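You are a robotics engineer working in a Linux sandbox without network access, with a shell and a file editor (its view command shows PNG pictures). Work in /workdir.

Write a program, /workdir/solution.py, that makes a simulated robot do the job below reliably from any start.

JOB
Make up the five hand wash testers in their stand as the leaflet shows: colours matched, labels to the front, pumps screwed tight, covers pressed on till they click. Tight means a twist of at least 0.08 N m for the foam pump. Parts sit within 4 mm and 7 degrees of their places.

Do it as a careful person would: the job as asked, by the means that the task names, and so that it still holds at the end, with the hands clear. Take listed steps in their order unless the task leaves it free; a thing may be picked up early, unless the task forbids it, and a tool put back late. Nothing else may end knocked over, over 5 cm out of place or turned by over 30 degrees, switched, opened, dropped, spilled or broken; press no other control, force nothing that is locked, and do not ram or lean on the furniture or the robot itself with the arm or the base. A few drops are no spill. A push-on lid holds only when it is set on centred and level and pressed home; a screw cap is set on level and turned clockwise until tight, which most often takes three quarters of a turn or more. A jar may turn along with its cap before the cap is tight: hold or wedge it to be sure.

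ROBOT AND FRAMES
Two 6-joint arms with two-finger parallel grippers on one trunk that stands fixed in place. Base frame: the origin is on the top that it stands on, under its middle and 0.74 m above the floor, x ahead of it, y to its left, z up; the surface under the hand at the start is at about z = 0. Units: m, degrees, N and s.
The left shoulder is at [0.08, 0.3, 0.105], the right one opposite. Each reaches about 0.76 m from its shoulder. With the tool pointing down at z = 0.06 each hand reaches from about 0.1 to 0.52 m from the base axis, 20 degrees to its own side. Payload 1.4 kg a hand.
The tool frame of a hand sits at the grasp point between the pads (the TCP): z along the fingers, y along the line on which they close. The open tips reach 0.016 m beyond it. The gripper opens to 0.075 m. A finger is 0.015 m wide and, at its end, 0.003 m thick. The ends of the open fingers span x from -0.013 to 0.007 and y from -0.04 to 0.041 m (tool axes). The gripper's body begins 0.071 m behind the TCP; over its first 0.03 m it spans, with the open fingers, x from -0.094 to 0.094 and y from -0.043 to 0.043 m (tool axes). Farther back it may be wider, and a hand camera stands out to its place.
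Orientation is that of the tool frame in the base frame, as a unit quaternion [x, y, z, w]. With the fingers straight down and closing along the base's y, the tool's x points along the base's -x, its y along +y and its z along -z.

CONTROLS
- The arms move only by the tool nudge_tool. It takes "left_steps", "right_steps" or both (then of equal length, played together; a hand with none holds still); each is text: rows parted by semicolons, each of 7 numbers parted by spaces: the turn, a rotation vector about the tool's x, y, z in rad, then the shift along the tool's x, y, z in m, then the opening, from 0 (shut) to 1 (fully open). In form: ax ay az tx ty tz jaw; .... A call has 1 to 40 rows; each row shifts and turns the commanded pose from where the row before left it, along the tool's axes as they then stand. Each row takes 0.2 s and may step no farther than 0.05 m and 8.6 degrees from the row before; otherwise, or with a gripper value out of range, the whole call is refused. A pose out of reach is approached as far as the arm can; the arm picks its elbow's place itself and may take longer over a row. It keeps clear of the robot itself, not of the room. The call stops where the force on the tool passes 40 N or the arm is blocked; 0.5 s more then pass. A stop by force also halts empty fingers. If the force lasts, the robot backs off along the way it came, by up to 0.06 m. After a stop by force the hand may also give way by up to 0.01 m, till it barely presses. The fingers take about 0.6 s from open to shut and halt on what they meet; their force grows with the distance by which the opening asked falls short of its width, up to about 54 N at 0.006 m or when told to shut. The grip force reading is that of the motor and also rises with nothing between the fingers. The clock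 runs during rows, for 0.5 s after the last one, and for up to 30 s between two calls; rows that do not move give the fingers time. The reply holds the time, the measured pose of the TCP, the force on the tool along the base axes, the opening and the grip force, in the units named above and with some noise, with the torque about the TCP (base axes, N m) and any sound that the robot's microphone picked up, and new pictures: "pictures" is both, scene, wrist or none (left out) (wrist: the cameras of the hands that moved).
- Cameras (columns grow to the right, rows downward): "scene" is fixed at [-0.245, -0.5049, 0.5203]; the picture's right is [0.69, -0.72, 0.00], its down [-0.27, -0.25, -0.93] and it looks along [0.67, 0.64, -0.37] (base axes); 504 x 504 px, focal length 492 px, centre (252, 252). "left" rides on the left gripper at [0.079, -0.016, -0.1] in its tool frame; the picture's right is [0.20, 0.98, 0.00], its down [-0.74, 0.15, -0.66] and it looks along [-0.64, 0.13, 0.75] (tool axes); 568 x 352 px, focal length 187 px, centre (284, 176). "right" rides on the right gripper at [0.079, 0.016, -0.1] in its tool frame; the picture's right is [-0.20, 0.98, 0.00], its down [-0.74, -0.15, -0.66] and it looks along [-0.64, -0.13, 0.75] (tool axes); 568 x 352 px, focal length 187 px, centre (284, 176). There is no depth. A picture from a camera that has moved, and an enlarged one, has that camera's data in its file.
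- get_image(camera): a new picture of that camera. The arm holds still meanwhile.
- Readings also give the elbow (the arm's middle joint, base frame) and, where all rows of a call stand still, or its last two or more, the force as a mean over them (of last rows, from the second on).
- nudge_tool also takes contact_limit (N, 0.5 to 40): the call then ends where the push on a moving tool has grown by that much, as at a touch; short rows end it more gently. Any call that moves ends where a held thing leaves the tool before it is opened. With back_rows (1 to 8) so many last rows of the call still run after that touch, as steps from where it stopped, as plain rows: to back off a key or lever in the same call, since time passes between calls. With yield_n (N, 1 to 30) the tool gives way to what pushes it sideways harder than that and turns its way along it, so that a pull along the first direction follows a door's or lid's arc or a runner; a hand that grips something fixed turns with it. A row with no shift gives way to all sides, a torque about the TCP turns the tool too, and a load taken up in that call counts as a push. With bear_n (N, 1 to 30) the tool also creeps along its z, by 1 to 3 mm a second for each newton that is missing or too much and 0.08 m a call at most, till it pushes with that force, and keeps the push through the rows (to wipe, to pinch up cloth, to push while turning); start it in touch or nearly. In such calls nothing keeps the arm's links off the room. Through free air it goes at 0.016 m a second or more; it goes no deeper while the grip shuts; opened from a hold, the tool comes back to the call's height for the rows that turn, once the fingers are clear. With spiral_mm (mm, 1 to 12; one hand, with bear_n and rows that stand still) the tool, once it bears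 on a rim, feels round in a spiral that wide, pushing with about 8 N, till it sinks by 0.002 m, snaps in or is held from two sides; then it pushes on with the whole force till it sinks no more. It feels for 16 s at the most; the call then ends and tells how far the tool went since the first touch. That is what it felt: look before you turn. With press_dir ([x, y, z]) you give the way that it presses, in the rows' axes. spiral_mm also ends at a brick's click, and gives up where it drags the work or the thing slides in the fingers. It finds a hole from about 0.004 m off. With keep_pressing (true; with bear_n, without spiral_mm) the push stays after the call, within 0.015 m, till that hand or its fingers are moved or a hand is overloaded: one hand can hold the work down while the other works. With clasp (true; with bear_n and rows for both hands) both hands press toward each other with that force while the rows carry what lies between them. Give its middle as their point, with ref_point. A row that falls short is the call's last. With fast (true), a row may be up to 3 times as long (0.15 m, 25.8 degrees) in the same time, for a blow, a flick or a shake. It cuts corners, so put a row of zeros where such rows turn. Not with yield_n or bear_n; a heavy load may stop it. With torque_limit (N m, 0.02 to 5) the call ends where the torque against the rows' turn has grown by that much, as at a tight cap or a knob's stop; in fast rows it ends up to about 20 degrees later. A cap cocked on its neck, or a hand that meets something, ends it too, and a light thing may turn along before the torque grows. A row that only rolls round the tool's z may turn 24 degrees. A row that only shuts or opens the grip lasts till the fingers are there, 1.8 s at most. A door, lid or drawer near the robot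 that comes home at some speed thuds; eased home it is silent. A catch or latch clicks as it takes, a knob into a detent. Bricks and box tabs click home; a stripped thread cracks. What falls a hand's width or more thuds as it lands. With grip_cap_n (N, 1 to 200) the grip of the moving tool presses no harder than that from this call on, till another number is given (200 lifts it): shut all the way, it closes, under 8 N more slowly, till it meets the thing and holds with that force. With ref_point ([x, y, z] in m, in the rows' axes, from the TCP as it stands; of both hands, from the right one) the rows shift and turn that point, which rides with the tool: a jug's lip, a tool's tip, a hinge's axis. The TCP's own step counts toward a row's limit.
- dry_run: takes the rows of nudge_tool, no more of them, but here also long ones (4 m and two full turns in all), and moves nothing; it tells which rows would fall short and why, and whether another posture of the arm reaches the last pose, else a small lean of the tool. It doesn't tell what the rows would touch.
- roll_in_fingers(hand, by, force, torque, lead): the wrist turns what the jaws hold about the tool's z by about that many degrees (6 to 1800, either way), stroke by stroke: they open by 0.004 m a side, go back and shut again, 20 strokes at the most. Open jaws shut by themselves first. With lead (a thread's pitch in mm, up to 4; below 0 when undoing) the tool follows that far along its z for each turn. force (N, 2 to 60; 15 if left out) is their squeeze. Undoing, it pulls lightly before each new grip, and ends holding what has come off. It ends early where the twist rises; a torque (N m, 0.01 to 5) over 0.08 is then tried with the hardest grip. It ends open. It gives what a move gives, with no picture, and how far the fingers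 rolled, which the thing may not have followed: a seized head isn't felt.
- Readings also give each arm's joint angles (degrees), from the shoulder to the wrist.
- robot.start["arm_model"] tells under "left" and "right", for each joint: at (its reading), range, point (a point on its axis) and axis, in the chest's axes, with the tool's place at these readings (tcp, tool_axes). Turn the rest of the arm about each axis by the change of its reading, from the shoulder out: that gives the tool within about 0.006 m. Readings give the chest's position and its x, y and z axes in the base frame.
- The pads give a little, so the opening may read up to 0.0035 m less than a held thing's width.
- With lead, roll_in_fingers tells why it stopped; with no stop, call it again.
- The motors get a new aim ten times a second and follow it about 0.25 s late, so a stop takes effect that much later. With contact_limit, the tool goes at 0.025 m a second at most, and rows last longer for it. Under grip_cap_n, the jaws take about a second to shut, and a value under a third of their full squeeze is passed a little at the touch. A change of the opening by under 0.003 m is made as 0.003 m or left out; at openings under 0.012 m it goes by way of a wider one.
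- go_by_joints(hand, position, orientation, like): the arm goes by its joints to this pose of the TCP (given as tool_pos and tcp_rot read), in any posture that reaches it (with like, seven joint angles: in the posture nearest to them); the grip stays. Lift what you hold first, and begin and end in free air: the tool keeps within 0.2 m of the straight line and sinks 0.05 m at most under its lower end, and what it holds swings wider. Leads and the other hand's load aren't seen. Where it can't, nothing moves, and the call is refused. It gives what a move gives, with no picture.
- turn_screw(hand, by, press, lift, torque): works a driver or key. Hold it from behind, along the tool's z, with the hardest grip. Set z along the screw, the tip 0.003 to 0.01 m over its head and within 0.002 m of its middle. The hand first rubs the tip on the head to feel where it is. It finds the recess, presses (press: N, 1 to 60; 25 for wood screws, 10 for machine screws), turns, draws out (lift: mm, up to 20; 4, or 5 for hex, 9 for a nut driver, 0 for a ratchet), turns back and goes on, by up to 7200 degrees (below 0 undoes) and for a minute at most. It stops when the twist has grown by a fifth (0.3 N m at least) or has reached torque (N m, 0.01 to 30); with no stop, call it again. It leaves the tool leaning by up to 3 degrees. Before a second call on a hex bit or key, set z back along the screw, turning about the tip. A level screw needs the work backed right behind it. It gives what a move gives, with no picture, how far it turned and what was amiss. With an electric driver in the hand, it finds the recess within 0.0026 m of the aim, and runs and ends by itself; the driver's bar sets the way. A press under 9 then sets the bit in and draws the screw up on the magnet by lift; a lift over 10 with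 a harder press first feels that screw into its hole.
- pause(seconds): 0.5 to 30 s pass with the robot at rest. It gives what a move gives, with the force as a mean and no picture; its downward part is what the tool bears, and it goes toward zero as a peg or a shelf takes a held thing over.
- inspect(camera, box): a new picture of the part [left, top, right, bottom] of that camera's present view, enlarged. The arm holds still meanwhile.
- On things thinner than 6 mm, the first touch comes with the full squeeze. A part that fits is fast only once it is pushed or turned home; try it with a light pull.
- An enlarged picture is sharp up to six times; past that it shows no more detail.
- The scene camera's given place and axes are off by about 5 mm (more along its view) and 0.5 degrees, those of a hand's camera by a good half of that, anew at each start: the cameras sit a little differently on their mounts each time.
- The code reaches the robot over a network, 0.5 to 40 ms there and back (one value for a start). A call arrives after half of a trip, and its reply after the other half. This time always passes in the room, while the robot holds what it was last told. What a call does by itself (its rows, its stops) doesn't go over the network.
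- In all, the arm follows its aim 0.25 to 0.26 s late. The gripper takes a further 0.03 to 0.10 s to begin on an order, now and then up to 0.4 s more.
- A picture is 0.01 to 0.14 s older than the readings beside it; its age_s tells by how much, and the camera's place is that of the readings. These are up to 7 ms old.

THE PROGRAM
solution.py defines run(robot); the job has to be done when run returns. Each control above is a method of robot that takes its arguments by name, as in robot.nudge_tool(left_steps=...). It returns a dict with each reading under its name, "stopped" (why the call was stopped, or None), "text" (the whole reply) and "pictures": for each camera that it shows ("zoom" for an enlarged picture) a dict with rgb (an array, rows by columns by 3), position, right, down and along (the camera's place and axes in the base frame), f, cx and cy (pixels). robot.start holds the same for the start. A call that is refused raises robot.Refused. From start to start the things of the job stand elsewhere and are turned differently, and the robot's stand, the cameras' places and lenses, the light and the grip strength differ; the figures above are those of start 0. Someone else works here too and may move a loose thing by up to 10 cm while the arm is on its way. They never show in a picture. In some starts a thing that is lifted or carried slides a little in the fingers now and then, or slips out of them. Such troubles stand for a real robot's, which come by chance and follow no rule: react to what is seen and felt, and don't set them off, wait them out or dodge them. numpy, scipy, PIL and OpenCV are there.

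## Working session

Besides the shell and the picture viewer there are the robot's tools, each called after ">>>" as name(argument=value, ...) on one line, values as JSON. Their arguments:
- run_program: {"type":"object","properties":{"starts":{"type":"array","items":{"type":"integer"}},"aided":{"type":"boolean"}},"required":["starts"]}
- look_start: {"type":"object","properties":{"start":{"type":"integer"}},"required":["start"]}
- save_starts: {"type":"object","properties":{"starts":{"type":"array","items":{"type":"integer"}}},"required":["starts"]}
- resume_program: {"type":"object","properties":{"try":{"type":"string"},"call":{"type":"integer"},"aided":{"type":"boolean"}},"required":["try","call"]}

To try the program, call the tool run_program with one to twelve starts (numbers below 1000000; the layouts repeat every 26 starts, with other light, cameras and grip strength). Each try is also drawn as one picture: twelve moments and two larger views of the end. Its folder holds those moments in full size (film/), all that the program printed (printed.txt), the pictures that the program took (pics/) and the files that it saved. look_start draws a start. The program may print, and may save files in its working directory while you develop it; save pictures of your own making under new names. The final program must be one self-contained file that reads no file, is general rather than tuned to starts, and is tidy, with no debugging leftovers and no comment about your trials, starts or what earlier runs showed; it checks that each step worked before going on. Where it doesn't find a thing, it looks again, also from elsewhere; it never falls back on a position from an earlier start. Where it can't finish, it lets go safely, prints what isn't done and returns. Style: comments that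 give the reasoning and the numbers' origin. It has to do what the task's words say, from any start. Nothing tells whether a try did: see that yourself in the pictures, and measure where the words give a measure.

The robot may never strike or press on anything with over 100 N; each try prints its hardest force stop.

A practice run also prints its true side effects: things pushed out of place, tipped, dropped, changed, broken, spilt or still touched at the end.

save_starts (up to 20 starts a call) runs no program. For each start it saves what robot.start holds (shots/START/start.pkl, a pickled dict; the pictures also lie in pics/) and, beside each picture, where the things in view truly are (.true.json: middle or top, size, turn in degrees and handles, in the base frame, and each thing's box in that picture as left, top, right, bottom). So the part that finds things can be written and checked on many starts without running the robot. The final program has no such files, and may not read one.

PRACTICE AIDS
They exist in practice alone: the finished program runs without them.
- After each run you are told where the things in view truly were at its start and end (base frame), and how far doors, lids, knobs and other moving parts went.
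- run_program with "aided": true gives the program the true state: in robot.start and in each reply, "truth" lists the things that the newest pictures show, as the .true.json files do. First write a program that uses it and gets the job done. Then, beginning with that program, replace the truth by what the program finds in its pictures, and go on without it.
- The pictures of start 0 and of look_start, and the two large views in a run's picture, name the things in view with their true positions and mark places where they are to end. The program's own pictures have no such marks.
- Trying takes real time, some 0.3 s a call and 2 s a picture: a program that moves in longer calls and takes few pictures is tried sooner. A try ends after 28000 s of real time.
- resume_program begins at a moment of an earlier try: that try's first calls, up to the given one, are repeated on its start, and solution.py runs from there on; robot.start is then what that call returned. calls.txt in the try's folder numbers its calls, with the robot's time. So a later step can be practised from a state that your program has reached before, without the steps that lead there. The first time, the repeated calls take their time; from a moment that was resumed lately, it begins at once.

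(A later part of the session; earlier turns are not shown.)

```bash
cd /workdir; cat src/60_arm.py src/70_search.py
```

```text
# ---------------------------------------------------------------- an arm

# Measured on the arms, shoulder to wrist: the joints' springs (N m / rad), how far friction leaves each
# short of its aim, and the play between its motor, which is read, and its link.
STIFFNESS = np.array([80.0, 80.0, 80.0, 10.0, 10.0, 10.0])
DEADBAND = np.array([0.25, 0.55, 0.57, 0.6, 0.4, 0.42]) * DEG
PLAY = np.array([0.15, 0.05, 0.04, 0.04, 0.12, 0.09]) * DEG
# How far the readings are off for good, and how far that wanders with the posture.
OFFSET = np.array([0.8, 0.8, 0.8, 3.5, 3.5, 3.5]) * DEG
SLACK = np.array([0.1, 0.1, 0.1, 0.18, 0.18, 0.18]) * DEG
ROW_SHIFT, ROW_TURN = 0.03, 6.5 * DEG    # a row may take 0.05 m and 8.6 degrees; the rest is for the lead


class Stopped(Trouble):
    """The robot ended a move early."""


class Slipped(Trouble):
    """The fingers have closed on nothing."""


class Arm:
    """One arm. The poses it is given and tells are true ones, as far as the filter knows them.

    Its state in the filter: six joint offsets, six slacks that fade as it moves, and a shift.
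    """

    def __init__(self, robot, side, belief, lens_frame):
        self.robot, self.side, self.belief = robot, side, belief
        self.chain = Chain(robot.start["arm_model"][side], np.array(robot.start["chest position"]))
        self.state, self.q, self.play = np.zeros(15), self.chain.at.copy(), np.zeros(6)
        self.lead = DEADBAND.copy()
        self.opening, self.held, self.sounds = FULL_OPENING, None, ""
        belief.admit(self, np.r_[OFFSET, SLACK, [3 * MM] * 3])
        self.fingers = [Thing(finger_shape(s), parent=self) for s in (1, -1)]
        self.limbs = [self.limb(k) for k in (1, 2, 3)]
        self.read(robot.start)
        self.aim, self.aim_known = self.q, False
        self.lens = belief.admit(Thing(LENS, inverse(self.frame) @ lens_frame, self), [2.5 * MM] * 3 + [0.3 * DEG] * 3)
        self.body = self.fingers + self.limbs + [self.lens, Thing(HAND, np.eye(4), self)]

    def limb(self, k):
        """The link after joint k as a rod, 45 mm in radius."""
        a, b = self.chain.points[k:k + 2]
        limb = Thing(Shape([turned(None, (-40, 45), (size(b - a) / MM + 40, 45))]))
        across = np.cross(UP, unit(b - a))
        limb.link, limb.home = k, pose(a, rot(unit(across) * math.acos(unit(b - a)[2])))
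        return limb

    # ---- where it is

    def adjust(self, state, step):
        self.state = state + step
        self.offsets = self.state[:6] + self.state[6:12]
        self.angles = self.q + self.offsets - PLAY * self.play
        # Whatever the offsets, the hand starts within millimetres of where it is read.
        at_start = self.chain.forward(self.chain.at + self.state[:6])[:3, 3]
        self.shift = self.state[12:] + self.chain.home[:3, 3] - at_start
        self.frame, self.rates = shifted(self.chain.forward(self.angles), self.shift), None

    def motion(self, n):
        if self.rates is None:
            screws = self.chain.screws(self.angles, -self.shift)
            at_start = self.chain.screws(self.chain.at + self.state[:6], self.chain.home[:3, 3])
            self.rates = np.hstack([screws - np.eye(6, 3) @ at_start[:3], screws, np.eye(6, 3)])
        M = np.zeros((6, n))
        M[:, self.slot] = self.rates
        return M

    def read(self, reply):
        self.reply = reply
        # The angles come rounded to 0.1 degrees; the pose, good to 0.1 mm, sharpens them.
        q = np.radians(self.reading("joint angles"))[REAL_JOINTS]
        told = pose(self.reading("tool_pos"), from_quaternion(self.reading("tcp_rot")))
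        weight = 1 / np.array([0.1 * MM] * 3 + [0.06 * DEG] * 3)
        J = self.chain.screws(q, told[:3, 3]) * weight[:, None]
        q += np.linalg.solve(J.T @ J + np.eye(6) / (0.04 * DEG) ** 2, J.T @ (weight * gap(self.chain.forward(q), told)))
        turn, self.q = q - self.q, q
        self.play = np.clip(self.play + turn / (0.25 * DEG), -1, 1)
        keep = 0.98 * np.exp(-np.abs(turn).sum() / (40 * DEG) - np.minimum(np.abs(turn) / (3 * DEG), 0.1))
        slack, P = np.arange(6, 12) + self.slot.start, self.belief.P
        P[slack, :] *= keep[:, None]
        P[:, slack] *= keep
        P[slack, slack] += SLACK ** 2 * (1 - keep ** 2)
        P[slack - 6, slack - 6] += (SLACK / 4) ** 2 * (1 - keep ** 2)
        self.adjust(self.state * np.r_[np.ones(6), keep, np.ones(3)], 0)
        self.width = self.reading("width")
        for finger, side in zip(self.fingers, (1, -1)):
            finger.state = pose((0, side * self.width / 2, 0))
        links = self.chain.links(self.angles)
        for limb in self.limbs:
            limb.state = shifted(links[limb.link] @ limb.home, self.shift)

    def reading(self, name):
        return self.reply[f"{self.side}_{name}"]

    def solve(self, T):
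        """The readings at which the hand truly has these poses."""
        return self.chain.solve(shifted(T, -self.shift)) - self.offsets

    def forward(self, q):
        return shifted(self.chain.forward(q + self.offsets), self.shift)

    def balls(self, q, opening):
        """Balls that fill hand and forearm, for an array of readings and openings: (poses, balls, 4)."""
        hand = np.tile(HAND_BALLS[:, :4], (len(q), 1, 1))
        hand[..., 1] += HAND_BALLS[:, 4] * np.reshape(opening, (-1, 1)) / 2
        hand[:, -1, :3] += self.lens.state[:3, 3]
        links = shifted(self.chain.links(q + self.offsets), self.shift)
        p = self.chain.points
        arm = [carried(links[:, k], np.r_[point, 0.045][None])
               for k, point in ((2, p[2]), (2, (p[2] + p[3]) / 2), (2, p[3]), (3, p[4]))]
        return np.concatenate([carried(links[:, 5] @ self.chain.home, hand)] + arm, 1)

    # ---- how it moves

    def send(self, aims, **options):
        """Plays one row for each set of joint aims."""
        for first in range(0, len(aims), 40):
            poses = self.chain.forward(np.vstack([self.aim, aims[first:first + 40]]))
            steps = np.linalg.inv(poses[:-1]) @ poses[1:]
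            rows = "; ".join(" ".join(f"{v:.6f}" for v in (*rotvec(D[:3, :3]), *D[:3, 3], self.opening / FULL_OPENING))
                             for D in steps)
            self.read(self.robot.nudge_tool(**{f"{self.side}_steps": rows}, **options))
            self.aim = aims[first:first + 40][-1]
            self.sounds += "".join(line for line in self.reply["text"].splitlines() if line.startswith("heard"))
            if self.reply["stopped"]:
                self.aim, self.aim_known = self.q, False
            if self.held and self.width < 6 * MM:
                raise Slipped(f"the {self.held.name} has slipped out")
            if self.reply["stopped"]:
                raise Stopped(f"the {self.side} arm stopped: {self.reply['stopped']}")

    def learn_aim(self):
        """Rows count from the last aim, which is not told. A move by joints to where it is sets it."""
        if not self.aim_known:
            here, T = self.q, self.chain.forward(self.q)
            try:
                self.read(self.robot.go_by_joints(hand=self.side, position=T[:3, 3].tolist(),
                                                  orientation=to_quaternion(T[:3, :3]).tolist()))
                self.aim, self.aim_known = here, True
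            except self.robot.Refused:
                self.aim = here

    def rows(self, path, pace):
        """A path through joint readings, cut into rows of even speed."""
        fine = np.vstack([np.linspace(a, b, 8, endpoint=False) for a, b in zip(path, path[1:])] + [path[-1]])
        poses = self.chain.forward(fine)
        shift = np.linalg.norm(np.diff(poses[:, :3, 3], axis=0), axis=1) / ROW_SHIFT
        turn = np.linalg.norm(np.diff(poses[:, :3, :3], axis=0), axis=(1, 2)) / math.sqrt(2) / ROW_TURN
        run = np.r_[0, np.cumsum(np.maximum(shift, turn))] / pace
        marks = np.linspace(0, run[-1], math.ceil(run[-1] + 1e-6) + 1)
        return np.array([np.interp(marks, run, joint) for joint in fine.T]).T

    def follow(self, path, pace=1.0, free=True):
        """Runs along joint readings, each aim leading by the joint's deadband, and rests without strain.

        What the joints miss by after a short move in free air corrects their leads.
        """
        self.learn_aim()
        rows = self.rows(np.vstack([self.q, path]), pace)
        if self.chain.room(rows[1:]).min() < -1 * DEG:
            raise Trouble(f"a pose is out of the {self.side} arm's reach")
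        way = np.clip(np.diff(rows, axis=0) / (0.1 * DEG), -1, 1)
        aims = rows[1:] + way * self.lead
        self.send(np.clip(np.vstack([aims, aims[-1], aims[-1], rows[-1]]), self.chain.low, self.chain.high))
        if free and len(rows) < 4:
            self.lead = np.clip(self.lead + 0.1 * np.trunc(way[-1]) * (rows[-1] - self.q), DEADBAND / 3, DEADBAND * 2.5)

    def line(self, goal, pace=1.0, free=True):
        """Goes straight to a pose."""
        step = gap(self.frame, goal)
        shares = np.linspace(0, 1, 2 + int(size(step[:3]) / (10 * MM) + size(step[3:]) / (4 * DEG)))[1:]
        path = self.solve(np.array([moved(self.frame, step * share) for share in shares]))
        if np.isnan(path).any():
            raise Trouble(f"a pose is out of the {self.side} arm's reach")
        # A motor has to cross its play before the link follows.
        way = np.clip((path[-1] + self.offsets - self.angles) / (0.1 * DEG), -1, 1)
        self.follow(path + PLAY * np.where(np.abs(way) == 1, way, self.play), pace, free)

    def settle(self, goal, tolerance, point=(0, 0, 0)):
        """Corrects until a point (tool frame) is within the tolerance of where the goal puts it."""
        for _ in range(5):
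            miss = size(place(goal, point) - place(self.frame, point)) + 0.02 * size(gap(self.frame, goal)[3:])
            if miss < tolerance:
                break
            self.line(goal)

    def jaws(self, opening, force=None):
        """Opens or shuts at rest; the fingers need about a second."""
        self.opening = opening
        self.send(np.tile(self.aim, (5, 1)), **({"grip_cap_n": force} if force else {}))
# ---------------------------------------------------------------- finding things

TOP = np.stack(np.meshgrid(np.arange(0.02, 0.74, 0.006), np.arange(-0.5, 0.62, 0.006), [0.0]), -1).reshape(-1, 3)
COMPASS = ring(0, 1000, n=3)[:, :2]


def paint_of(thing):
    return thing.colour or "wood"


def look_up(image, pixels):
    """The image's values at the pixels; not a number outside it."""
    x, y = np.round(pixels).astype(int).T
    inside = (x >= 0) & (y >= 0) & (x < image.shape[1]) & (y < image.shape[0])
    return np.where(inside, image[y * inside, x * inside], np.nan).T


def unexplained(picture, look, known):
    """Where the picture shows a paint that none of the known things accounts for."""
    share = picture.share(look).copy()
    for thing in known:
        if paint_of(thing) == look:
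            for solid in thing.shape.solids:
                pixels, depth = picture.project(place(thing.frame, solid.coarse))
                if depth.min() > 0.015:
                    hull = cv2.convexHull(np.round(pixels).astype(np.int32))
                    cv2.fillConvexPoly(share, hull, 0)
                    cv2.polylines(share, [hull], True, 0, 3)
    return share


def outline_score(picture, share, shape, frames, tolerance):
    """For each frame: along how much of the painted outline there is paint just inside and none outside."""
    corners = np.vstack([s.coarse for s in shape.solids if s.look in ("own", "wood")])
    corners = corners[ConvexHull(corners).vertices]
    pixels, depth = picture.project(corners @ frames[:, :3, :3].transpose(0, 2, 1) + frames[:, None, :3, 3])
    ends = np.take_along_axis(pixels, (pixels @ COMPASS.T).argmax(1)[..., None], 1)
    sides = np.roll(ends, -1, 1) - ends
    length = np.linalg.norm(sides, axis=2) + 1e-6
    out = sides[..., ::-1] * (1, -1) / length[..., None]
    out *= np.maximum(tolerance * picture.f / np.maximum(depth.mean(1), 0.03), 2)[:, None, None]
    score = 0
    for part in (1 / 6, 1 / 2, 5 / 6):
        middle = np.clip(ends + part * sides, -1e4, 1e4)
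        score = score + np.nan_to_num(look_up(share, middle - out) * (1 - look_up(share, middle + out))) / 3
    return (score * length).sum(1) / length.sum(1) * (depth.min(1) > 0.015)


def guesses(thing, postures, pictures, known, tolerance, count=3):
    """The likeliest places on the top for a thing in one of the postures (frames over the origin)."""
    shares = [unexplained(picture, paint_of(thing), known) for picture in pictures]
    painted = next(s for s in thing.shape.solids if s.look in ("own", "wood"))
    heart = TOP + place(postures[0], painted.centre)[2] * UP
    votes = 0
    for picture, share in zip(pictures, shares):
        pixels, depth = picture.project(heart)
        # Closing the gaps keeps labels and holes from outvoting the paint round them.
        filled = cv2.morphologyEx(cv2.blur(share, (3, 3)), cv2.MORPH_CLOSE, np.ones((15, 15)))
        votes = votes + np.nan_to_num(look_up(filled, np.clip(pixels, -1e4, 1e4))) * (depth > 0.015)
    cells = np.argsort(-votes)[:min(1500, 16000 // len(postures))]
    cells = TOP[cells[votes[cells] > 0.5]]
    if not len(cells):
        return []
    centred = shifted(postures, -(postures @ np.r_[painted.centre, 1])[:, :3] * (1, 1, 0))
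    frames = shifted(np.broadcast_to(centred, (len(cells),) + centred.shape), cells[:, None]).reshape(-1, 4, 4)
    score = sum(outline_score(p, share, thing.shape, frames, tolerance) ** 2 for p, share in zip(pictures, shares))
    best = []
    while len(best) < count and score.max() > 0.1:
        best.append(frames[score.argmax()])
        alike = np.abs((frames[:, :3, :3] * best[-1][:3, :3]).sum(1)).min(1) > 0.85
        score[alike & (np.linalg.norm(frames[:, :3, 3] - best[-1][:3, 3], axis=1) < 0.02)] = 0
    return best


def coarse_correction(belief, picture, things):
    """A first guess for a camera that may be degrees off: the best of many draws from the belief."""
    n = len(belief.P)
    values, vectors = np.linalg.eigh(belief.P)
    draws = np.random.default_rng(0).normal(size=(4000, n)) * np.sqrt(np.maximum(values, 0)) @ vectors.T
    lens, score = picture.follow_camera(n), 0
    for thing in things:
        twists = draws @ (thing.motion(n) - lens).T
        frames = np.tile(thing.frame, (len(draws), 1, 1))
        frames[:, :3] += np.cross(twists[:, 3:, None], thing.frame[None, :3], axis=1)
        frames[:, :3, 3] += twists[:, :3]
        score = score + outline_score(picture, picture.share(paint_of(thing)), thing.shape, frames, 8 * MM) * thing.shape.radius
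    return draws[np.argmax(score)]
```

```bash
cd /workdir; cat src/75_world.py src/85_survey.py
```

```text
# ---------------------------------------------------------------- the work top as seen

TURN_ABOUT = standing(0, 0, 0, math.pi)


def patch(xs, y, zs):
    return np.array([(x, y, z) for x in xs for z in zs]) * MM


class World:
    """The robot, the things of the job, and all looking at them."""

    def __init__(self, robot):
        self.robot, self.belief = robot, Belief()
        first = robot.start["pictures"]
        self.balance = {name: grey_balance(data["rgb"]) for name, data in first.items()}
        self.whole = {name: Picture(data, None, 1) for name, data in first.items()}
        lenses = {name: picture.frame for name, picture in self.whole.items()}
        self.camera = self.belief.admit(Thing(None, lenses["scene"]), [5 * MM, 5 * MM, 8 * MM] + [0.5 * DEG] * 3)
        self.arms = [Arm(robot, side, self.belief, lenses[side]) for side in ("left", "right")]
        self.stand, self.rack = Thing(STAND, np.eye(4), name="stand"), Thing(RACK, np.eye(4), name="rack")
        self.stand.facing = 0.0
        self.bottles = [Part(BOTTLES, colour, self.stand) for colour in COLOURS]
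        self.pumps = [Part(PUMPS, bottle.colour, bottle) for bottle in self.bottles]
        self.covers = [Part(COVERS, pump.colour, pump) for pump in self.pumps]
        self.parts = self.bottles + self.covers + self.pumps
        self.things = [self.belief.admit(thing, np.zeros(6)) for thing in [self.stand, self.rack] + self.parts]

    def known(self, but=None):
        return [thing for thing in self.things if thing.found and thing is not but]

    def lay(self, thing, frame, shift_mm, turn_deg):
        """Takes a thing to rest by itself at about this place. Only a pump can rest at various slants."""
        self.belief.put(thing, frame)
        self.belief.doubt(thing, (shift_mm, shift_mm, 0.2), (0.15, 0.15, turn_deg))
        if thing.shape is PUMP:
            slant = (1, 1, 0) if thing.upright else (0, 7, 0)
            self.belief.doubt(thing, (0.5, 0.5, 0.5), slant, thing.frame @ pose(thing.kind.grip))
        thing.found = True

    # ---- pictures

    def shoot(self, arm=None, focus=None):
        """A picture from a hand or from the scene camera; with a focus, enlarged to just hold these points."""
        name, camera = (arm.side, arm.lens) if arm else ("scene", self.camera)
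        if focus is None:
            data = self.robot.get_image(camera=name)["pictures"][name]
        else:
            whole = self.whole[name]
            whole.frame = camera.frame
            pixels = np.clip(whole.project(focus)[0], 0, whole.extent)
            half = whole.extent / 2 * np.clip(1.15 * (np.ptp(pixels, axis=0) / whole.extent).max(), 1 / 6, 0.9)
            middle = np.clip((pixels.max(0) + pixels.min(0)) / 2, half, whole.extent - half)
            box = np.round(np.r_[middle - half, middle + half]).astype(int).tolist()
            data = self.robot.inspect(camera=name, box=box)["pictures"]["zoom"]
        return self.develop(data, name, camera)

    def develop(self, data, name, camera):
        picture = Picture(data, camera, self.balance[name])
        picture.frame, picture.replies = camera.frame, [arm.reply for arm in self.arms]
        picture.screens = [thing for arm in self.arms for thing in arm.body if thing is not camera]
        return picture

    def recall(self, picture):
        """Sets the arms, in the belief, as they stood for an earlier picture."""
        for arm, reply in zip(self.arms, picture.replies):
            if reply is not arm.reply:
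                arm.read(reply)
        picture.frame = picture.camera.frame

    def fit(self, picture, things=None):
        """Corrects the belief by a picture and tells how well each thing's outline was met.

        If little fits, the camera may be far off and is searched for first; if that fails too, the
        picture is not used.
        """
        things = self.known() if things is None else things
        saved = self.belief.save()
        for search in (False, True):
            start = coarse_correction(self.belief, picture, things) if search else None
            support = self.belief.fit([picture], things, self.known(), start)
            if share_met(sum(support.values(), np.zeros(2))) > 0.4:
                self.read_faces(picture)
                return support
            self.belief.restore(saved)
        picture.frame = picture.camera.frame
        return {thing: np.zeros(2) for thing in things}

    def read_faces(self, picture):
        """Weighs up which side has the stand's tags and which side of each bottle has its label."""
        for thing in [self.stand] + self.bottles:
            if thing.found:
                for sign, frame in ((1, thing.frame), (-1, thing.frame @ TURN_ABOUT)):
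                    thing.facing += sign * self.front_sign(picture, thing, frame)
                if thing.facing < 0:
                    self.turn_about(thing)

    def paint_at(self, picture, points, look, but):
        """The paint's share at those of the points that are in view."""
        pixels, depth = picture.project(points)
        free = picture.shows(pixels, depth) & ~hidden(picture.frame[:3, 3], points, self.known(but) + picture.screens)
        return look_up(picture.share(look), pixels[free])

    def front_sign(self, picture, thing, frame):
        """Above 0 if the -y face, with the thing at frame, looks like a front; below 0 if it looks plain."""
        to_eye = picture.frame[:3, 3] - place(frame, thing.shape.middle + (0, thing.shape.low[1], 0))
        if unit(to_eye) @ frame[:3, 1] > -0.2:
            return 0.0

        def seen(points, look):
            return self.paint_at(picture, place(frame, points), look, but=thing)

        if thing is self.stand:
            tags = [patch(x / MM + np.arange(-20, 21, 8), -34.8, (11, 23)) for x in POCKET_X.values()]
            painted = sum(seen(tag, colour).sum() for tag, colour in zip(tags, COLOURS))
            return (painted - seen(np.vstack(tags), "wood").sum()) / 30
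        # Paint above and below the label shows that nothing unknown hides the face.
        border, label = (seen(patch(range(-14, 15, 7), -15.3, zs), thing.colour) for zs in ((22, 68), (36, 44, 52, 60)))
        return (1 - 2 * label).sum() / 20 if len(border) >= 3 and border.mean() > 0.6 else 0.0

    def turn_about(self, thing):
        """Swaps a thing's front and back in the belief; its outline, and what rides on it, stay put."""
        for rider in self.things:
            if rider.parent is thing:
                rider.state = TURN_ABOUT @ rider.state
        thing.state, thing.facing = thing.state @ TURN_ABOUT, -thing.facing
        signs = np.array([-1, -1, 1, -1, -1, 1])
        self.belief.P[thing.slot, :] *= signs[:, None]
        self.belief.P[:, thing.slot] *= signs

    # ---- searching

    def try_places(self, thing, frames, pictures, shift_mm=5, turn_deg=8):
        """Fits the thing from each of the frames. Returns the best share of its outline met, and where."""
        saved, was_found, best = self.belief.save(), thing.found, (0.0, None)
        for frame in frames:
            self.lay(thing, frame, shift_mm, turn_deg)
            share = share_met(self.belief.fit(pictures, [thing], self.known())[thing])
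            best = max(best, (share, thing.frame), key=lambda pair: pair[0])
            self.belief.restore(saved)
        thing.found = was_found
        return best

    def best_place(self, part, pictures, every_way=True):
        """Searches the whole top for a part, the proper way up first."""
        best = (0.0, None)
        for k, rest in enumerate(part.kind.rests):
            if k == 0 or (every_way and best[0] < 0.7):
                postures = yaws(rest, 15) if k else rest[None] if part.kind.round else yaws(rest, 20, 180)
                frames = guesses(part, postures, pictures, self.known(but=part), 5 * MM)
                best = max(best, self.try_places(part, frames, pictures), key=lambda pair: pair[0])
        return best

    def find(self, part, pictures, least, every_way=True):
        """Takes the best place for a part, if at least that share of its outline is met there."""
        share, frame = self.best_place(part, pictures, every_way)
        if share > least:
            self.lay(part, frame, 2.5, 4)
            part.facing = 0.0

    def vacant(self, part, picture):
        """Whether the picture has a clear view of the part's place, and none of its paint is there."""
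        body = next(s for s in part.shape.solids if s.look == "own")
        points = place(part.frame, body.centre + 0.7 * (body.coarse - body.centre))
        paint = self.paint_at(picture, points, part.colour, but=part)
        return len(paint) > 0.7 * len(points) and paint.mean() < 0.15

    def follow_up(self, picture, support, wanted):
        """Looks anew for loose parts that are not where they were; more readily for the wanted one."""
        for part in self.parts:
            if part.found and part.parent is None:
                share = share_met(support[part], 5)
                gone = share < 0.3 and self.vacant(part, picture)
                if gone or (part is wanted and share < 0.55):
                    still = [picture.still()]
                    better, frame = max(self.try_places(part, [part.frame], still, 5, 10), self.best_place(part, still),
                                        key=lambda pair: pair[0])
                    if better > max(0.45, share + 0.1):
                        self.lay(part, frame, 3, 5)
                        part.facing = 0.0
                        self.fit(picture, [part])
                    elif gone or (share < 0.25 and support[part][0] > 10):
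                        part.found = False

    def find_stand(self, pictures):
        """Finds the stand in the picture that shows it best. That may be from a camera still degrees off."""
        self.stand.found, saved, best = False, self.belief.save(), (0.0, None, None)
        for picture in pictures:
            self.recall(picture)
            before = self.belief.save()
            for frame in guesses(self.stand, yaws(np.eye(4), 6, 180), [picture], [], 10 * MM, count=2):
                self.lay(self.stand, frame, 20, 6)
                counts = self.belief.fit([picture], [self.stand], self.known())[self.stand]
                best = max(best, (share_met(counts, 100), self.belief.save(), picture), key=lambda triple: triple[0])
                self.belief.restore(before)
                picture.frame = picture.camera.frame
        self.stand.found = best[0] > 0.4
        if self.stand.found:
            self.recall(best[2])
            self.stand.facing = 0.0
        self.belief.restore(best[1] if self.stand.found else saved)

    def count_pockets(self, pictures):
        """A stand that is taken to be one pocket farther along also fits fairly well: tries both ways."""
        here = self.stand.frame
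        frames = [here @ pose((k * POCKET_PITCH, 0, 0)) for k in (0, -1, 1)]
        frame = self.try_places(self.stand, frames, pictures, 2, 0.5)[1]
        if size(gap(here, frame)[:3]) > POCKET_PITCH / 2:
            self.lay(self.stand, frame, 3, 1)
            self.stand.facing = 0.0

    def find_rack(self, pictures):
        """The rack lies along the pumps that hang in it; any of its five holes may be empty."""
        spots = np.array([p.frame[:3, 3] for p in self.pumps if p.found and p.upright and p.parent is None])
        if len(spots) >= 2:
            spots *= (1, 1, 0)
            along = np.linalg.svd(spots - spots.mean(0))[2][0]
            centres = [spots[0] + along * k * RACK_PITCH for k in range(-2, 3)]
            frames = [standing(*c, math.atan2(along[1], along[0])) for c in centres
                      if np.abs((spots - c) @ along).max() < 2.5 * RACK_PITCH]
            share, frame = self.try_places(self.rack, frames, pictures, 3, 1.5)
            if share > 0.25:
                self.lay(self.rack, frame, 2, 1)


def share_met(counts, discount=15):
    """The share of an outline that was met by edges; a short outline counts for less."""
    return counts[1] / (counts[0] + discount)
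# ---------------------------------------------------------------- looking round

# Left hand's x, y, z, heading and tilt; mirrored for the right. They lie above all the parts, see the whole
# top between them, and turn the wrist enough to tell its joints' offsets apart.
LOOKOUTS = [(0.24, 0.24, 0.23, 0, 0), (0.35, 0.27, 0.3, -120, -30), (0.3, 0.03, 0.28, 40, -30), (0.2, 0.03, 0.3, 0, -20)]
MORE_LOOKOUTS = [(0.38, 0.3, 0.22, 0, 20), (0.2, 0.3, 0.25, 90, -30), (0.36, 0.08, 0.24, -90, -10), (0.3, 0.2, 0.28, -150, -10)]
PARKED = (0.21, 0.30, 0.30, 0, 40)


def lookout(arm, x, y, z, heading, tilt):
    sign = 1 if arm.side == "left" else -1
    return eased(arm, tool_pose((x, sign * y, z), sign * heading * DEG, tilt * DEG))


class Surveyor:
    """Moves the arms about to find the things."""

    def __init__(self, robot):
        self.world = World(robot)
        self.planner = Planner(self.world)
        self.belief, self.arms = self.world.belief, self.world.arms

    def travel(self, arm, q):
        for other in self.arms:
            if other is not arm:
                self.park(other)
        arm.follow(self.planner.route(arm, q))

    def park(self, arm):
        q = lookout(arm, *PARKED)
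        if np.abs(q - arm.q).max() > 25 * DEG:
            arm.follow(self.planner.route(arm, q))

    def first_survey(self):
        world = self.world
        first = world.robot.start["pictures"]
        pictures = [world.develop(first["scene"], "scene", world.camera)]
        for arm in self.arms:
            # The fingers' outline tells where the camera sits on the hand.
            pictures.append(world.develop(first[arm.side], arm.side, arm.lens))
            self.belief.fit(pictures[-1:], arm.fingers, [])
        for arm in self.arms:
            arm.follow([eased(arm, shifted(arm.frame, (-0.02, 0, 0.09))), lookout(arm, *PARKED)])
        for arm in self.arms:
            for view in LOOKOUTS:
                self.travel(arm, lookout(arm, *view))
                pictures.append(world.shoot(arm))
        pictures.append(world.shoot())
        world.find_stand(pictures[3:])
        # What is plain to see comes first, so that a doubtful match can't take another part's paint.
        for least, every_way in ((0.6, False), (0.55, True), (0.4, True), (None, None)):
            stills = []
            for picture in pictures:
                world.recall(picture)
                world.fit(picture)
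                stills.append(picture.still())
            world.count_pockets(stills)
            for part in world.parts:
                if least and not part.found:
                    world.find(part, stills, least, every_way)
            if least and not world.rack.found:
                world.find_rack(stills)
        self.planner.fence_in()
        return stills

    def look_round(self, near=None):
        """Looks from one place after another, the nearest first, until nothing is missing."""
        world, stills = self.world, []
        views = [(arm, lookout(arm, *view)) for view in LOOKOUTS + MORE_LOOKOUTS for arm in self.arms]
        if near is not None:
            views.sort(key=lambda view: (view[0].side == "left") != (near[1] > 0))
        for arm, q in views:
            missing = [part for part in world.parts if not part.found and not part.given_up]
            if not missing:
                return
            self.travel(arm, q)
            picture = world.shoot(arm)
            world.fit(picture)
            stills.append(picture.still())
            for part in missing:
                if len(stills) > 1:
                    world.find(part, stills, 0.55 - 0.012 * len(stills))
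        for part in world.parts:
            part.given_up |= not part.found
```

```bash
cd /workdir; cat src/80_plan.py src/90_handle.py
```

```text
# ---------------------------------------------------------------- planning

FAR = 0.03    # clearances over this make no difference
HOVER, APPROACH, SPARE_OPENING = 18 * MM, 60 * MM, 15 * MM
SCREW_OPENING, PRESS_OPENING = 44 * MM, 12 * MM
STOPOVER = 4.0    # what a new grip is worth; a finger that passes a thing by 4 mm costs about 1.3
Carry = namedtuple("Carry", "cost arm grasp width ends to_go")
POLE = Thing(Shape([turned(None, (0, 55), (90, 55)), turned(None, (90, 40), (600, 40))]), np.eye(4))
ARM_BASE = Shape([block(None, (-45, 40), (-105, 105), (0, 22)), turned(None, (0, 52), (150, 52))])


def clearances(balls, things):
    """For each set of balls (sets, balls, 4): how near it comes to the top and to each thing."""
    points, radius = balls[..., :3].reshape(-1, 3), balls[..., 3].ravel()
    low, high = points.min(0) - radius.max() - FAR, points.max(0) + radius.max() + FAR
    columns = [(points[:, 2] - radius).reshape(len(balls), -1).min(1)]
    for thing in things:
        least, middle = np.full(len(points), FAR), place(thing.frame, thing.shape.middle)
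        if size(middle - np.clip(middle, low, high)) < thing.shape.radius:
            local = place(inverse(thing.frame), points)
            near = np.flatnonzero(np.maximum(thing.shape.low - local, local - thing.shape.high).max(1) < FAR + radius)
            for solid in thing.shape.solids:
                least[near] = np.minimum(least[near], solid.distance(local[near]) - radius[near])
        columns.append(least.reshape(len(balls), -1).min(1))
    return np.minimum(np.array(columns).T, FAR)


def crowding(clearance, wanted):
    return ((np.maximum(wanted - clearance, 0) / wanted) ** 2).sum(-1)


def eased(arm, T, most_deg=60):
    """The readings for a pose, leant outward as little as the wrist's range demands; None if that fails."""
    outward = unit((T[:3, 3] - arm.chain.points[0]) * (1, 1, 0))
    q = arm.solve(np.array([moved(T, np.r_[0, 0, 0, np.cross(outward, UP) * a * DEG]) for a in range(0, most_deg + 1, 3)]))
    q[:, 5] = np.clip(q[:, 5], arm.chain.low[5] + 4 * DEG, arm.chain.high[5] - 4 * DEG)
    good = arm.chain.room(q) > 3 * DEG
    return q[good.argmax()] if good.any() else None


class Planner:
    """Chooses arms, grasps and ways that are in reach and keep clear of things."""

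    def __init__(self, world):
        self.world = world
        self.fixed = [POLE] + [Thing(ARM_BASE, pose(arm.chain.points[0] * (1, 1, 0))) for arm in world.arms]
        self.surroundings = []

    def fence_in(self):
        """Presumes a wall, the leaflet and other goods just beyond the things of the job.

        They are not searched for, so the hand keeps out of these spaces as far as the job lets it.
        """
        world = self.world
        spots = np.array([thing.frame[:3, 3] for thing in world.known()]) / MM
        wall = max(spots[:, 1].max() + 50, 420)
        self.surroundings = [Thing(Shape([block(None, (-300, 900), (wall, wall + 200), (0, 900))]), np.eye(4))]
        if world.rack.found:
            corners = place(world.rack.frame, RACK.corners) / MM
            foot, right = corners[:, 0].max() + 15, corners[:, 1].min() - 15
            left = min([wall] + [y - 35 for x, y, _ in spots if x > foot and y > 200])
            foot = max([foot] + [x + 20 for x, y, _ in spots if right < y < left])
            board = Shape([block(None, (0, 200), (-700, left), (0, 450))])
            self.surroundings += [Thing(board, pose((foot * MM, 0, 0), rot((0, 25 * DEG, 0)))),
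                                  Thing(Shape([block(None, (270, 700), (-700, right), (0, 85))]), np.eye(4)),
                                  Thing(Shape([block(None, (150, 700), (-700, -470), (0, 450))]), np.eye(4))]

    def obstacles(self, but):
        return [thing for thing in self.world.known() if thing not in but] + self.fixed

    def rise(self, part, frame):
        """How far a part at this frame has to go straight up to be free of what it sits in."""
        heights = np.arange(0, 0.12, 2 * MM)
        column = np.c_[frame[:3, 3] + heights[:, None] * UP, 0 * heights][:, None]
        inside = clearances(column, self.obstacles([part]))[:, 1:].min(1) < 0
        return heights[inside].max(initial=0) + HOVER

    def rate(self, arm, tools, opening, but, rise=0.0):
        """The cost of working at each tool pose, with the way in and the way up; infinite if it can't be done."""
        shape, tools = tools.shape[:-2], tools.reshape(-1, 4, 4)
        cost, opening = np.full(len(tools), np.inf), np.broadcast_to(opening, shape).ravel()
        # Things rest on level ground, so the pads close about level, and from above.
        chosen = np.flatnonzero((np.abs(tools[:, 2, 1]) < 0.13) & (tools[:, 2, 2] < -0.25))
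        tools = tools[chosen]
        q = arm.solve(np.array([tools, backed(tools, APPROACH / 3), backed(tools, APPROACH), shifted(tools, UP * rise)]))
        room = arm.chain.room(q).min(0, initial=np.inf)
        reached = room > 2.5 * DEG
        if reached.any():
            chosen, tilt = chosen[reached], np.arccos(-tools[reached, 2, 2].clip(-1, 1))
            balls = np.concatenate([arm.balls(each[reached], opening[chosen]) for each in q], 1)
            hard, soft = clearances(balls, self.obstacles(but)), clearances(balls, self.surroundings)[:, 1:]
            cost[chosen] = (np.where(hard.min(1) > 0.5 * MM, 3 * crowding(hard, 12 * MM), np.inf) + crowding(soft, 12 * MM)
                            + crowding(room[reached, None], 12 * DEG) + (tilt / (45 * DEG)) ** 2)
        return cost.reshape(shape)

    def rate_grasps(self, arm, part, frames, grasps, widths):
        """Costs by frame, spin and grasp, of holding the part at each of the frames."""
        spun = frames[:, None] @ part.kind.spins
        opening = np.minimum(widths + SPARE_OPENING, FULL_OPENING)
        return self.rate(arm, spun[:, :, None] @ grasps, opening, [part], self.rise(part, frames[0]))

    def stopovers(self, part):
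        """Frames at which a part can be put down to take a new grip: on free spots, or in the rack."""
        spots = TOP[::7][(TOP[::7, 0] > 0.12) & (TOP[::7, 0] < 0.42) & (np.abs(TOP[::7, 1]) < 0.36)]
        balls = np.c_[spots + UP * 0.02, np.full(len(spots), 0.06)][:, None]
        crowd = crowding(clearances(balls, self.obstacles([part]) + self.surroundings)[:, 1:], FAR)
        chosen = []
        # One spot well within each arm's reach, and one within both arms'.
        for middle in ((0.28, 0.25), (0.28, -0.25), (0.2, 0)):
            chosen.append(spots[np.argmin(crowd + 5 * np.linalg.norm(spots[:, :2] - middle, axis=1))])
        postures = [rest[None] if part.kind.round and lean_of(rest) < 0.1 else yaws(rest, 30) for rest in part.kind.stops]
        return np.concatenate([shifted(np.concatenate(postures), spot) for spot in chosen])

    def carry(self, part):
        """The best way to take hold of a part so as to bring it to its goal, by stopovers if need be."""
        kind, arms = part.kind, self.world.arms

        def table(frames):
            return np.stack([self.rate_grasps(arm, part, frames, kind.grasps, kind.widths) for arm in arms], 1)

        taking, ends, to_go = table(part.frame[None])[0], part.goal[None], np.zeros(1)
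        giving = table(ends).min(2)
        if (taking.min(1) + giving).min() > STOPOVER:
            ends = np.concatenate([ends, self.stopovers(part)])
            giving = np.concatenate([giving, table(ends[1:]).min(2)])
            to_go = np.r_[0, np.full(len(ends) - 1, np.inf)]
            for _ in range(2):
                to_go[1:] = STOPOVER + (giving[1:] + (giving + to_go[:, None, None]).min(0)).min((1, 2))
        cost = taking + (giving + to_go[:, None, None]).min(0)[:, None]
        a, s, g = np.unravel_index(cost.argmin(), cost.shape)
        return Carry(cost.min(), arms[a], kind.spins[s] @ kind.grasps[g], kind.widths[g], ends, to_go)

    def destination(self, arm, carry):
        """Where to take the held part as it really lies in the hand: whether to its goal, and the frame there."""
        part, grasp = arm.held, inverse(arm.held.state)[None]
        ends = np.concatenate([part.goal[None], carry.ends[1:]])
        cost = np.concatenate([self.rate_grasps(arm, part, frames, grasp, carry.width)[..., 0]
                               for frames in (ends[:1], ends[1:]) if len(frames)]) + carry.to_go[:, None]
        if np.isinf(cost.min()):
            raise Trouble(f"the {part.name} can't be put down as it lies in the hand")
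        end, s = np.unravel_index(cost.argmin(), cost.shape)
        return end == 0, ends[end] @ part.kind.spins[s]

    def sweep(self, pump):
        """The arm, and the hand's poses in the pump's frame, for the best long clockwise stroke."""
        kind, best = pump.kind, (np.inf, None, None)
        grasps = kind.spins[:, None] @ kind.grasps
        for arm in self.world.arms:
            worst = cost = self.rate(arm, pump.goal @ grasps, SCREW_OPENING, [pump])
            for steps in range(1, 12):
                worst = np.maximum(worst, np.roll(cost, -steps, 0))
                s, g = np.unravel_index(worst.argmin(), worst.shape)
                stroke = grasps[(s + np.arange(steps, -1, -1)) % len(grasps), g]
                best = min(best, (worst.min() + 25 / steps, arm, stroke), key=lambda triple: triple[0])
        if best[1] is None:
            raise Trouble(f"no hand can turn the {pump.name}")
        return best[1:]

    def push(self, cover):
        """The arm, and the hand's pose in the cover's frame, that has the fingertips on its top."""
        tips = np.array([tool_pose(UP * COVER.high[2], 0, tilt * DEG) @ pose(-TIPS) for tilt in range(-30, 31, 10)])
        tips = (cover.kind.spins[:, None] @ tips).reshape(-1, 4, 4)
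        cost = np.array([self.rate(arm, cover.goal @ tips, PRESS_OPENING, [cover]) for arm in self.world.arms])
        if np.isinf(cost.min()):
            raise Trouble(f"no hand can press the {cover.name}")
        a, k = np.unravel_index(cost.argmin(), cost.shape)
        return self.world.arms[a], tips[k]

    def hemmed_in(self, arm):
        return clearances(arm.balls(arm.q[None], arm.width), self.obstacles([])).min() < 15 * MM

    def route(self, arm, goal):
        """Readings that lead to the goal readings: straight, or over two raised corners."""
        ends = arm.forward(np.array([arm.q, goal]))
        ways = [[goal]]
        for height in (0.13, 0.17, 0.21, 0.25, 0.3):
            corners = [eased(arm, shifted(T, UP * max(height - T[2, 3], 0))) if height > T[2, 3] else q
                       for T, q in zip(ends, (arm.q, goal))]
            if all(corner is not None for corner in corners):
                ways.append(corners + [goal])
                # Drawn in toward the shoulder half way, the hand passes inside what stands far out.
                T = arm.forward(sum(corners) / 2)
                inner = eased(arm, shifted(T, (arm.chain.points[0] - T[:3, 3]) * (0.25, 0.25, 0)))
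                if inner is not None:
                    ways.append([corners[0], inner, corners[1], goal])
        other = next(a for a in self.world.arms if a is not arm)
        things = self.obstacles([arm.held]) + other.body
        best = (np.inf, None, None)
        for way in ways:
            q = arm.rows(np.array([arm.q] + way), 0.4)
            balls, lean = arm.balls(q, arm.width), 0
            if arm.held:
                frames = arm.forward(q) @ arm.held.state
                balls = np.concatenate([balls, carried(frames, np.c_[arm.held.shape.corners, 0 * arm.held.shape.corners[:, 0]])], 1)
                lean = np.arccos(np.clip(frames[:, 2, 2], -1, 1)).max() * (arm.held.kind is BOTTLES)
            hard, soft = clearances(balls, things), clearances(balls, self.surroundings)[:, 1:]
            # No way can be clearer than its own ends.
            deepest = (hard - np.minimum(np.minimum(hard[0], hard[-1]), 0)).min()
            cost = (3 * crowding(hard, 0.025).sum() + crowding(soft, 0.025).sum() / 2 + 0.1 * len(q)
                    + (lean / (20 * DEG)) ** 2 + 1e4 * max(-deepest, 0) / FAR)
            best = min(best, (cost, deepest, way), key=lambda triple: triple[0])
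        if best[1] < -3 * MM:
            raise Trouble(f"the {arm.side} arm has no clear way")
        return best[2]
# ---------------------------------------------------------------- taking and putting

class Handler(Surveyor):
    """Carries parts about, and looks before and after each step."""

    def look(self, arm, wanted=None, close=None):
        """Corrects the belief by a hand's picture, enlarged round the part `close` if that is given."""
        world, belief = self.world, self.belief
        # Any touch can shift the stand a little.
        belief.doubt(world.stand, (0.4, 0.4, 0.01), (0.01, 0.01, 0.15))
        if wanted and wanted.parent is None:
            belief.doubt(wanted, (1, 1, 0.02), (0.02, 0.02, 1.5))
        focus = np.vstack([place(T, close.shape.corners) for T in (close.frame, close.goal)]) if close else None
        picture = world.shoot(arm, focus)
        support = self.fit_held(arm, picture) if arm.held else world.fit(picture)
        if not close:
            world.follow_up(picture, support, wanted)
        return support

    def fit_held(self, arm, picture):
        """A held part can slide along the pads and swing between them: it has, if that fits clearly better."""
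        part, saved, best = arm.held, self.belief.save(), (-1, None, None)
        for amount, discount in ((0.3, 1), (2, 0.95), (6, 0.9)):
            self.belief.doubt(part, np.array([1, 0.2, 1]) * amount, np.array([0.3, 2, 0.3]) * amount, arm.frame @ pose(PAD))
            support = self.world.fit(picture)
            best = max(best, (discount * share_met(support[part]), self.belief.save(), support), key=lambda triple: triple[0])
            self.belief.restore(saved)
            if best[0] > 0.8:
                break
        self.belief.restore(best[1])
        picture.frame = arm.lens.frame
        return best[2]

    def take(self, part, carry):
        arm, planned = carry.arm, part.frame
        arm.opening = min(carry.width + SPARE_OPENING, FULL_OPENING)
        self.travel(arm, arm.solve(backed(planned @ carry.grasp, APPROACH)))
        for distance in (APPROACH / 3, 0):
            self.look(arm, part)
            change = gap(planned @ carry.grasp, part.frame @ carry.grasp)
            if not part.found or size(change[:3]) > 6 * MM or size(change[3:]) > 8 * DEG:
                raise Trouble(f"the {part.name} is not as it was")
            arm.line(backed(part.frame @ carry.grasp, distance), 0.5)
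        self.look(arm)
        arm.settle(part.frame @ carry.grasp, 1.5 * MM, PAD)
        rise = self.planner.rise(part, part.frame)
        arm.jaws(0, part.kind.squeeze)
        if abs(arm.width - carry.width) > 4 * MM:
            part.found = False
            raise Trouble(f"the fingers did not close on the {part.name}")
        self.belief.attach(part, arm)
        arm.held = part
        self.belief.doubt(part, (0.7, 1.5, 0.3), (1, 1, 3), arm.frame @ pose(PAD))
        arm.line(shifted(arm.frame, UP * rise), 0.4, free=False)
        self.look(arm)

    def hold_at(self, arm, frame, height):
        """The hand's pose that has the held part at a height over the frame."""
        return shifted(frame @ inverse(arm.held.state), UP * height)

    def deliver(self, arm, carry):
        """Takes the held part to its seat, or to a stopover on the way there."""
        part = arm.held
        home, frame = self.planner.destination(arm, carry)
        spin = inverse(part.goal) @ frame
        self.travel(arm, arm.solve(self.hold_at(arm, frame, self.planner.rise(part, frame))))
        self.look(arm)
        if home:
            self.insert(arm, spin)
        else:
            arm.line(self.hold_at(arm, frame, 0), 0.3, free=False)
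            self.let_go(arm, None)
            self.world.lay(part, frame, 2, 4)
            self.look(arm, part)

    def insert(self, arm, spin):
        part = arm.held
        for _ in range(4):
            if all(self.pass_gate(arm, spin, *gate) for gate in part.kind.gates):
                self.let_go(arm, part.base)
                self.measure(arm, part, part.state[2, 3] - part.seat[2, 3])
                return
            arm.line(shifted(arm.frame, UP * (part.kind.gates[0, 0] + 5 * MM - gap(part.goal, part.frame)[2])), 0.3, free=False)
        raise Trouble(f"the {part.name} does not go in")

    def pass_gate(self, arm, spin, height, tolerance):
        """Lines the held part up at a height over its seat. False if it is caught higher up."""
        part = arm.held
        for _ in range(7):
            arm.line(self.hold_at(arm, part.goal @ spin, height), 0.25, free=height == part.kind.gates[0, 0])
            self.look(arm, close=part if tolerance < 3 * MM else None)
            miss = gap(part.goal @ spin, part.frame)
            if miss[2] > height + 4.5 * MM:
                return False
            if size(miss[:2]) + 0.02 * size(miss[3:]) < tolerance:
                break
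        return True

    def let_go(self, arm, parent):
        part, arm.held = arm.held, None
        self.belief.attach(part, parent)
        arm.jaws(min(arm.width + SPARE_OPENING, FULL_OPENING))
        arm.line(backed(arm.frame, APPROACH), 0.5, free=False)

    def measure(self, arm, part, guess):
        """How high over its seat a part is, by a wide and a close look; None if it is not seen there."""
        self.belief.put(part, shifted(part.goal, UP * guess), part.base)
        self.belief.doubt(part, (0.6, 0.6, 3), (1, 1, 1.5 * (not part.kind.round)))
        share = max(share_met(self.look(arm, close=close)[part]) for close in (None, part))
        return gap(part.goal, part.frame)[2] if share > 0.3 else None
```

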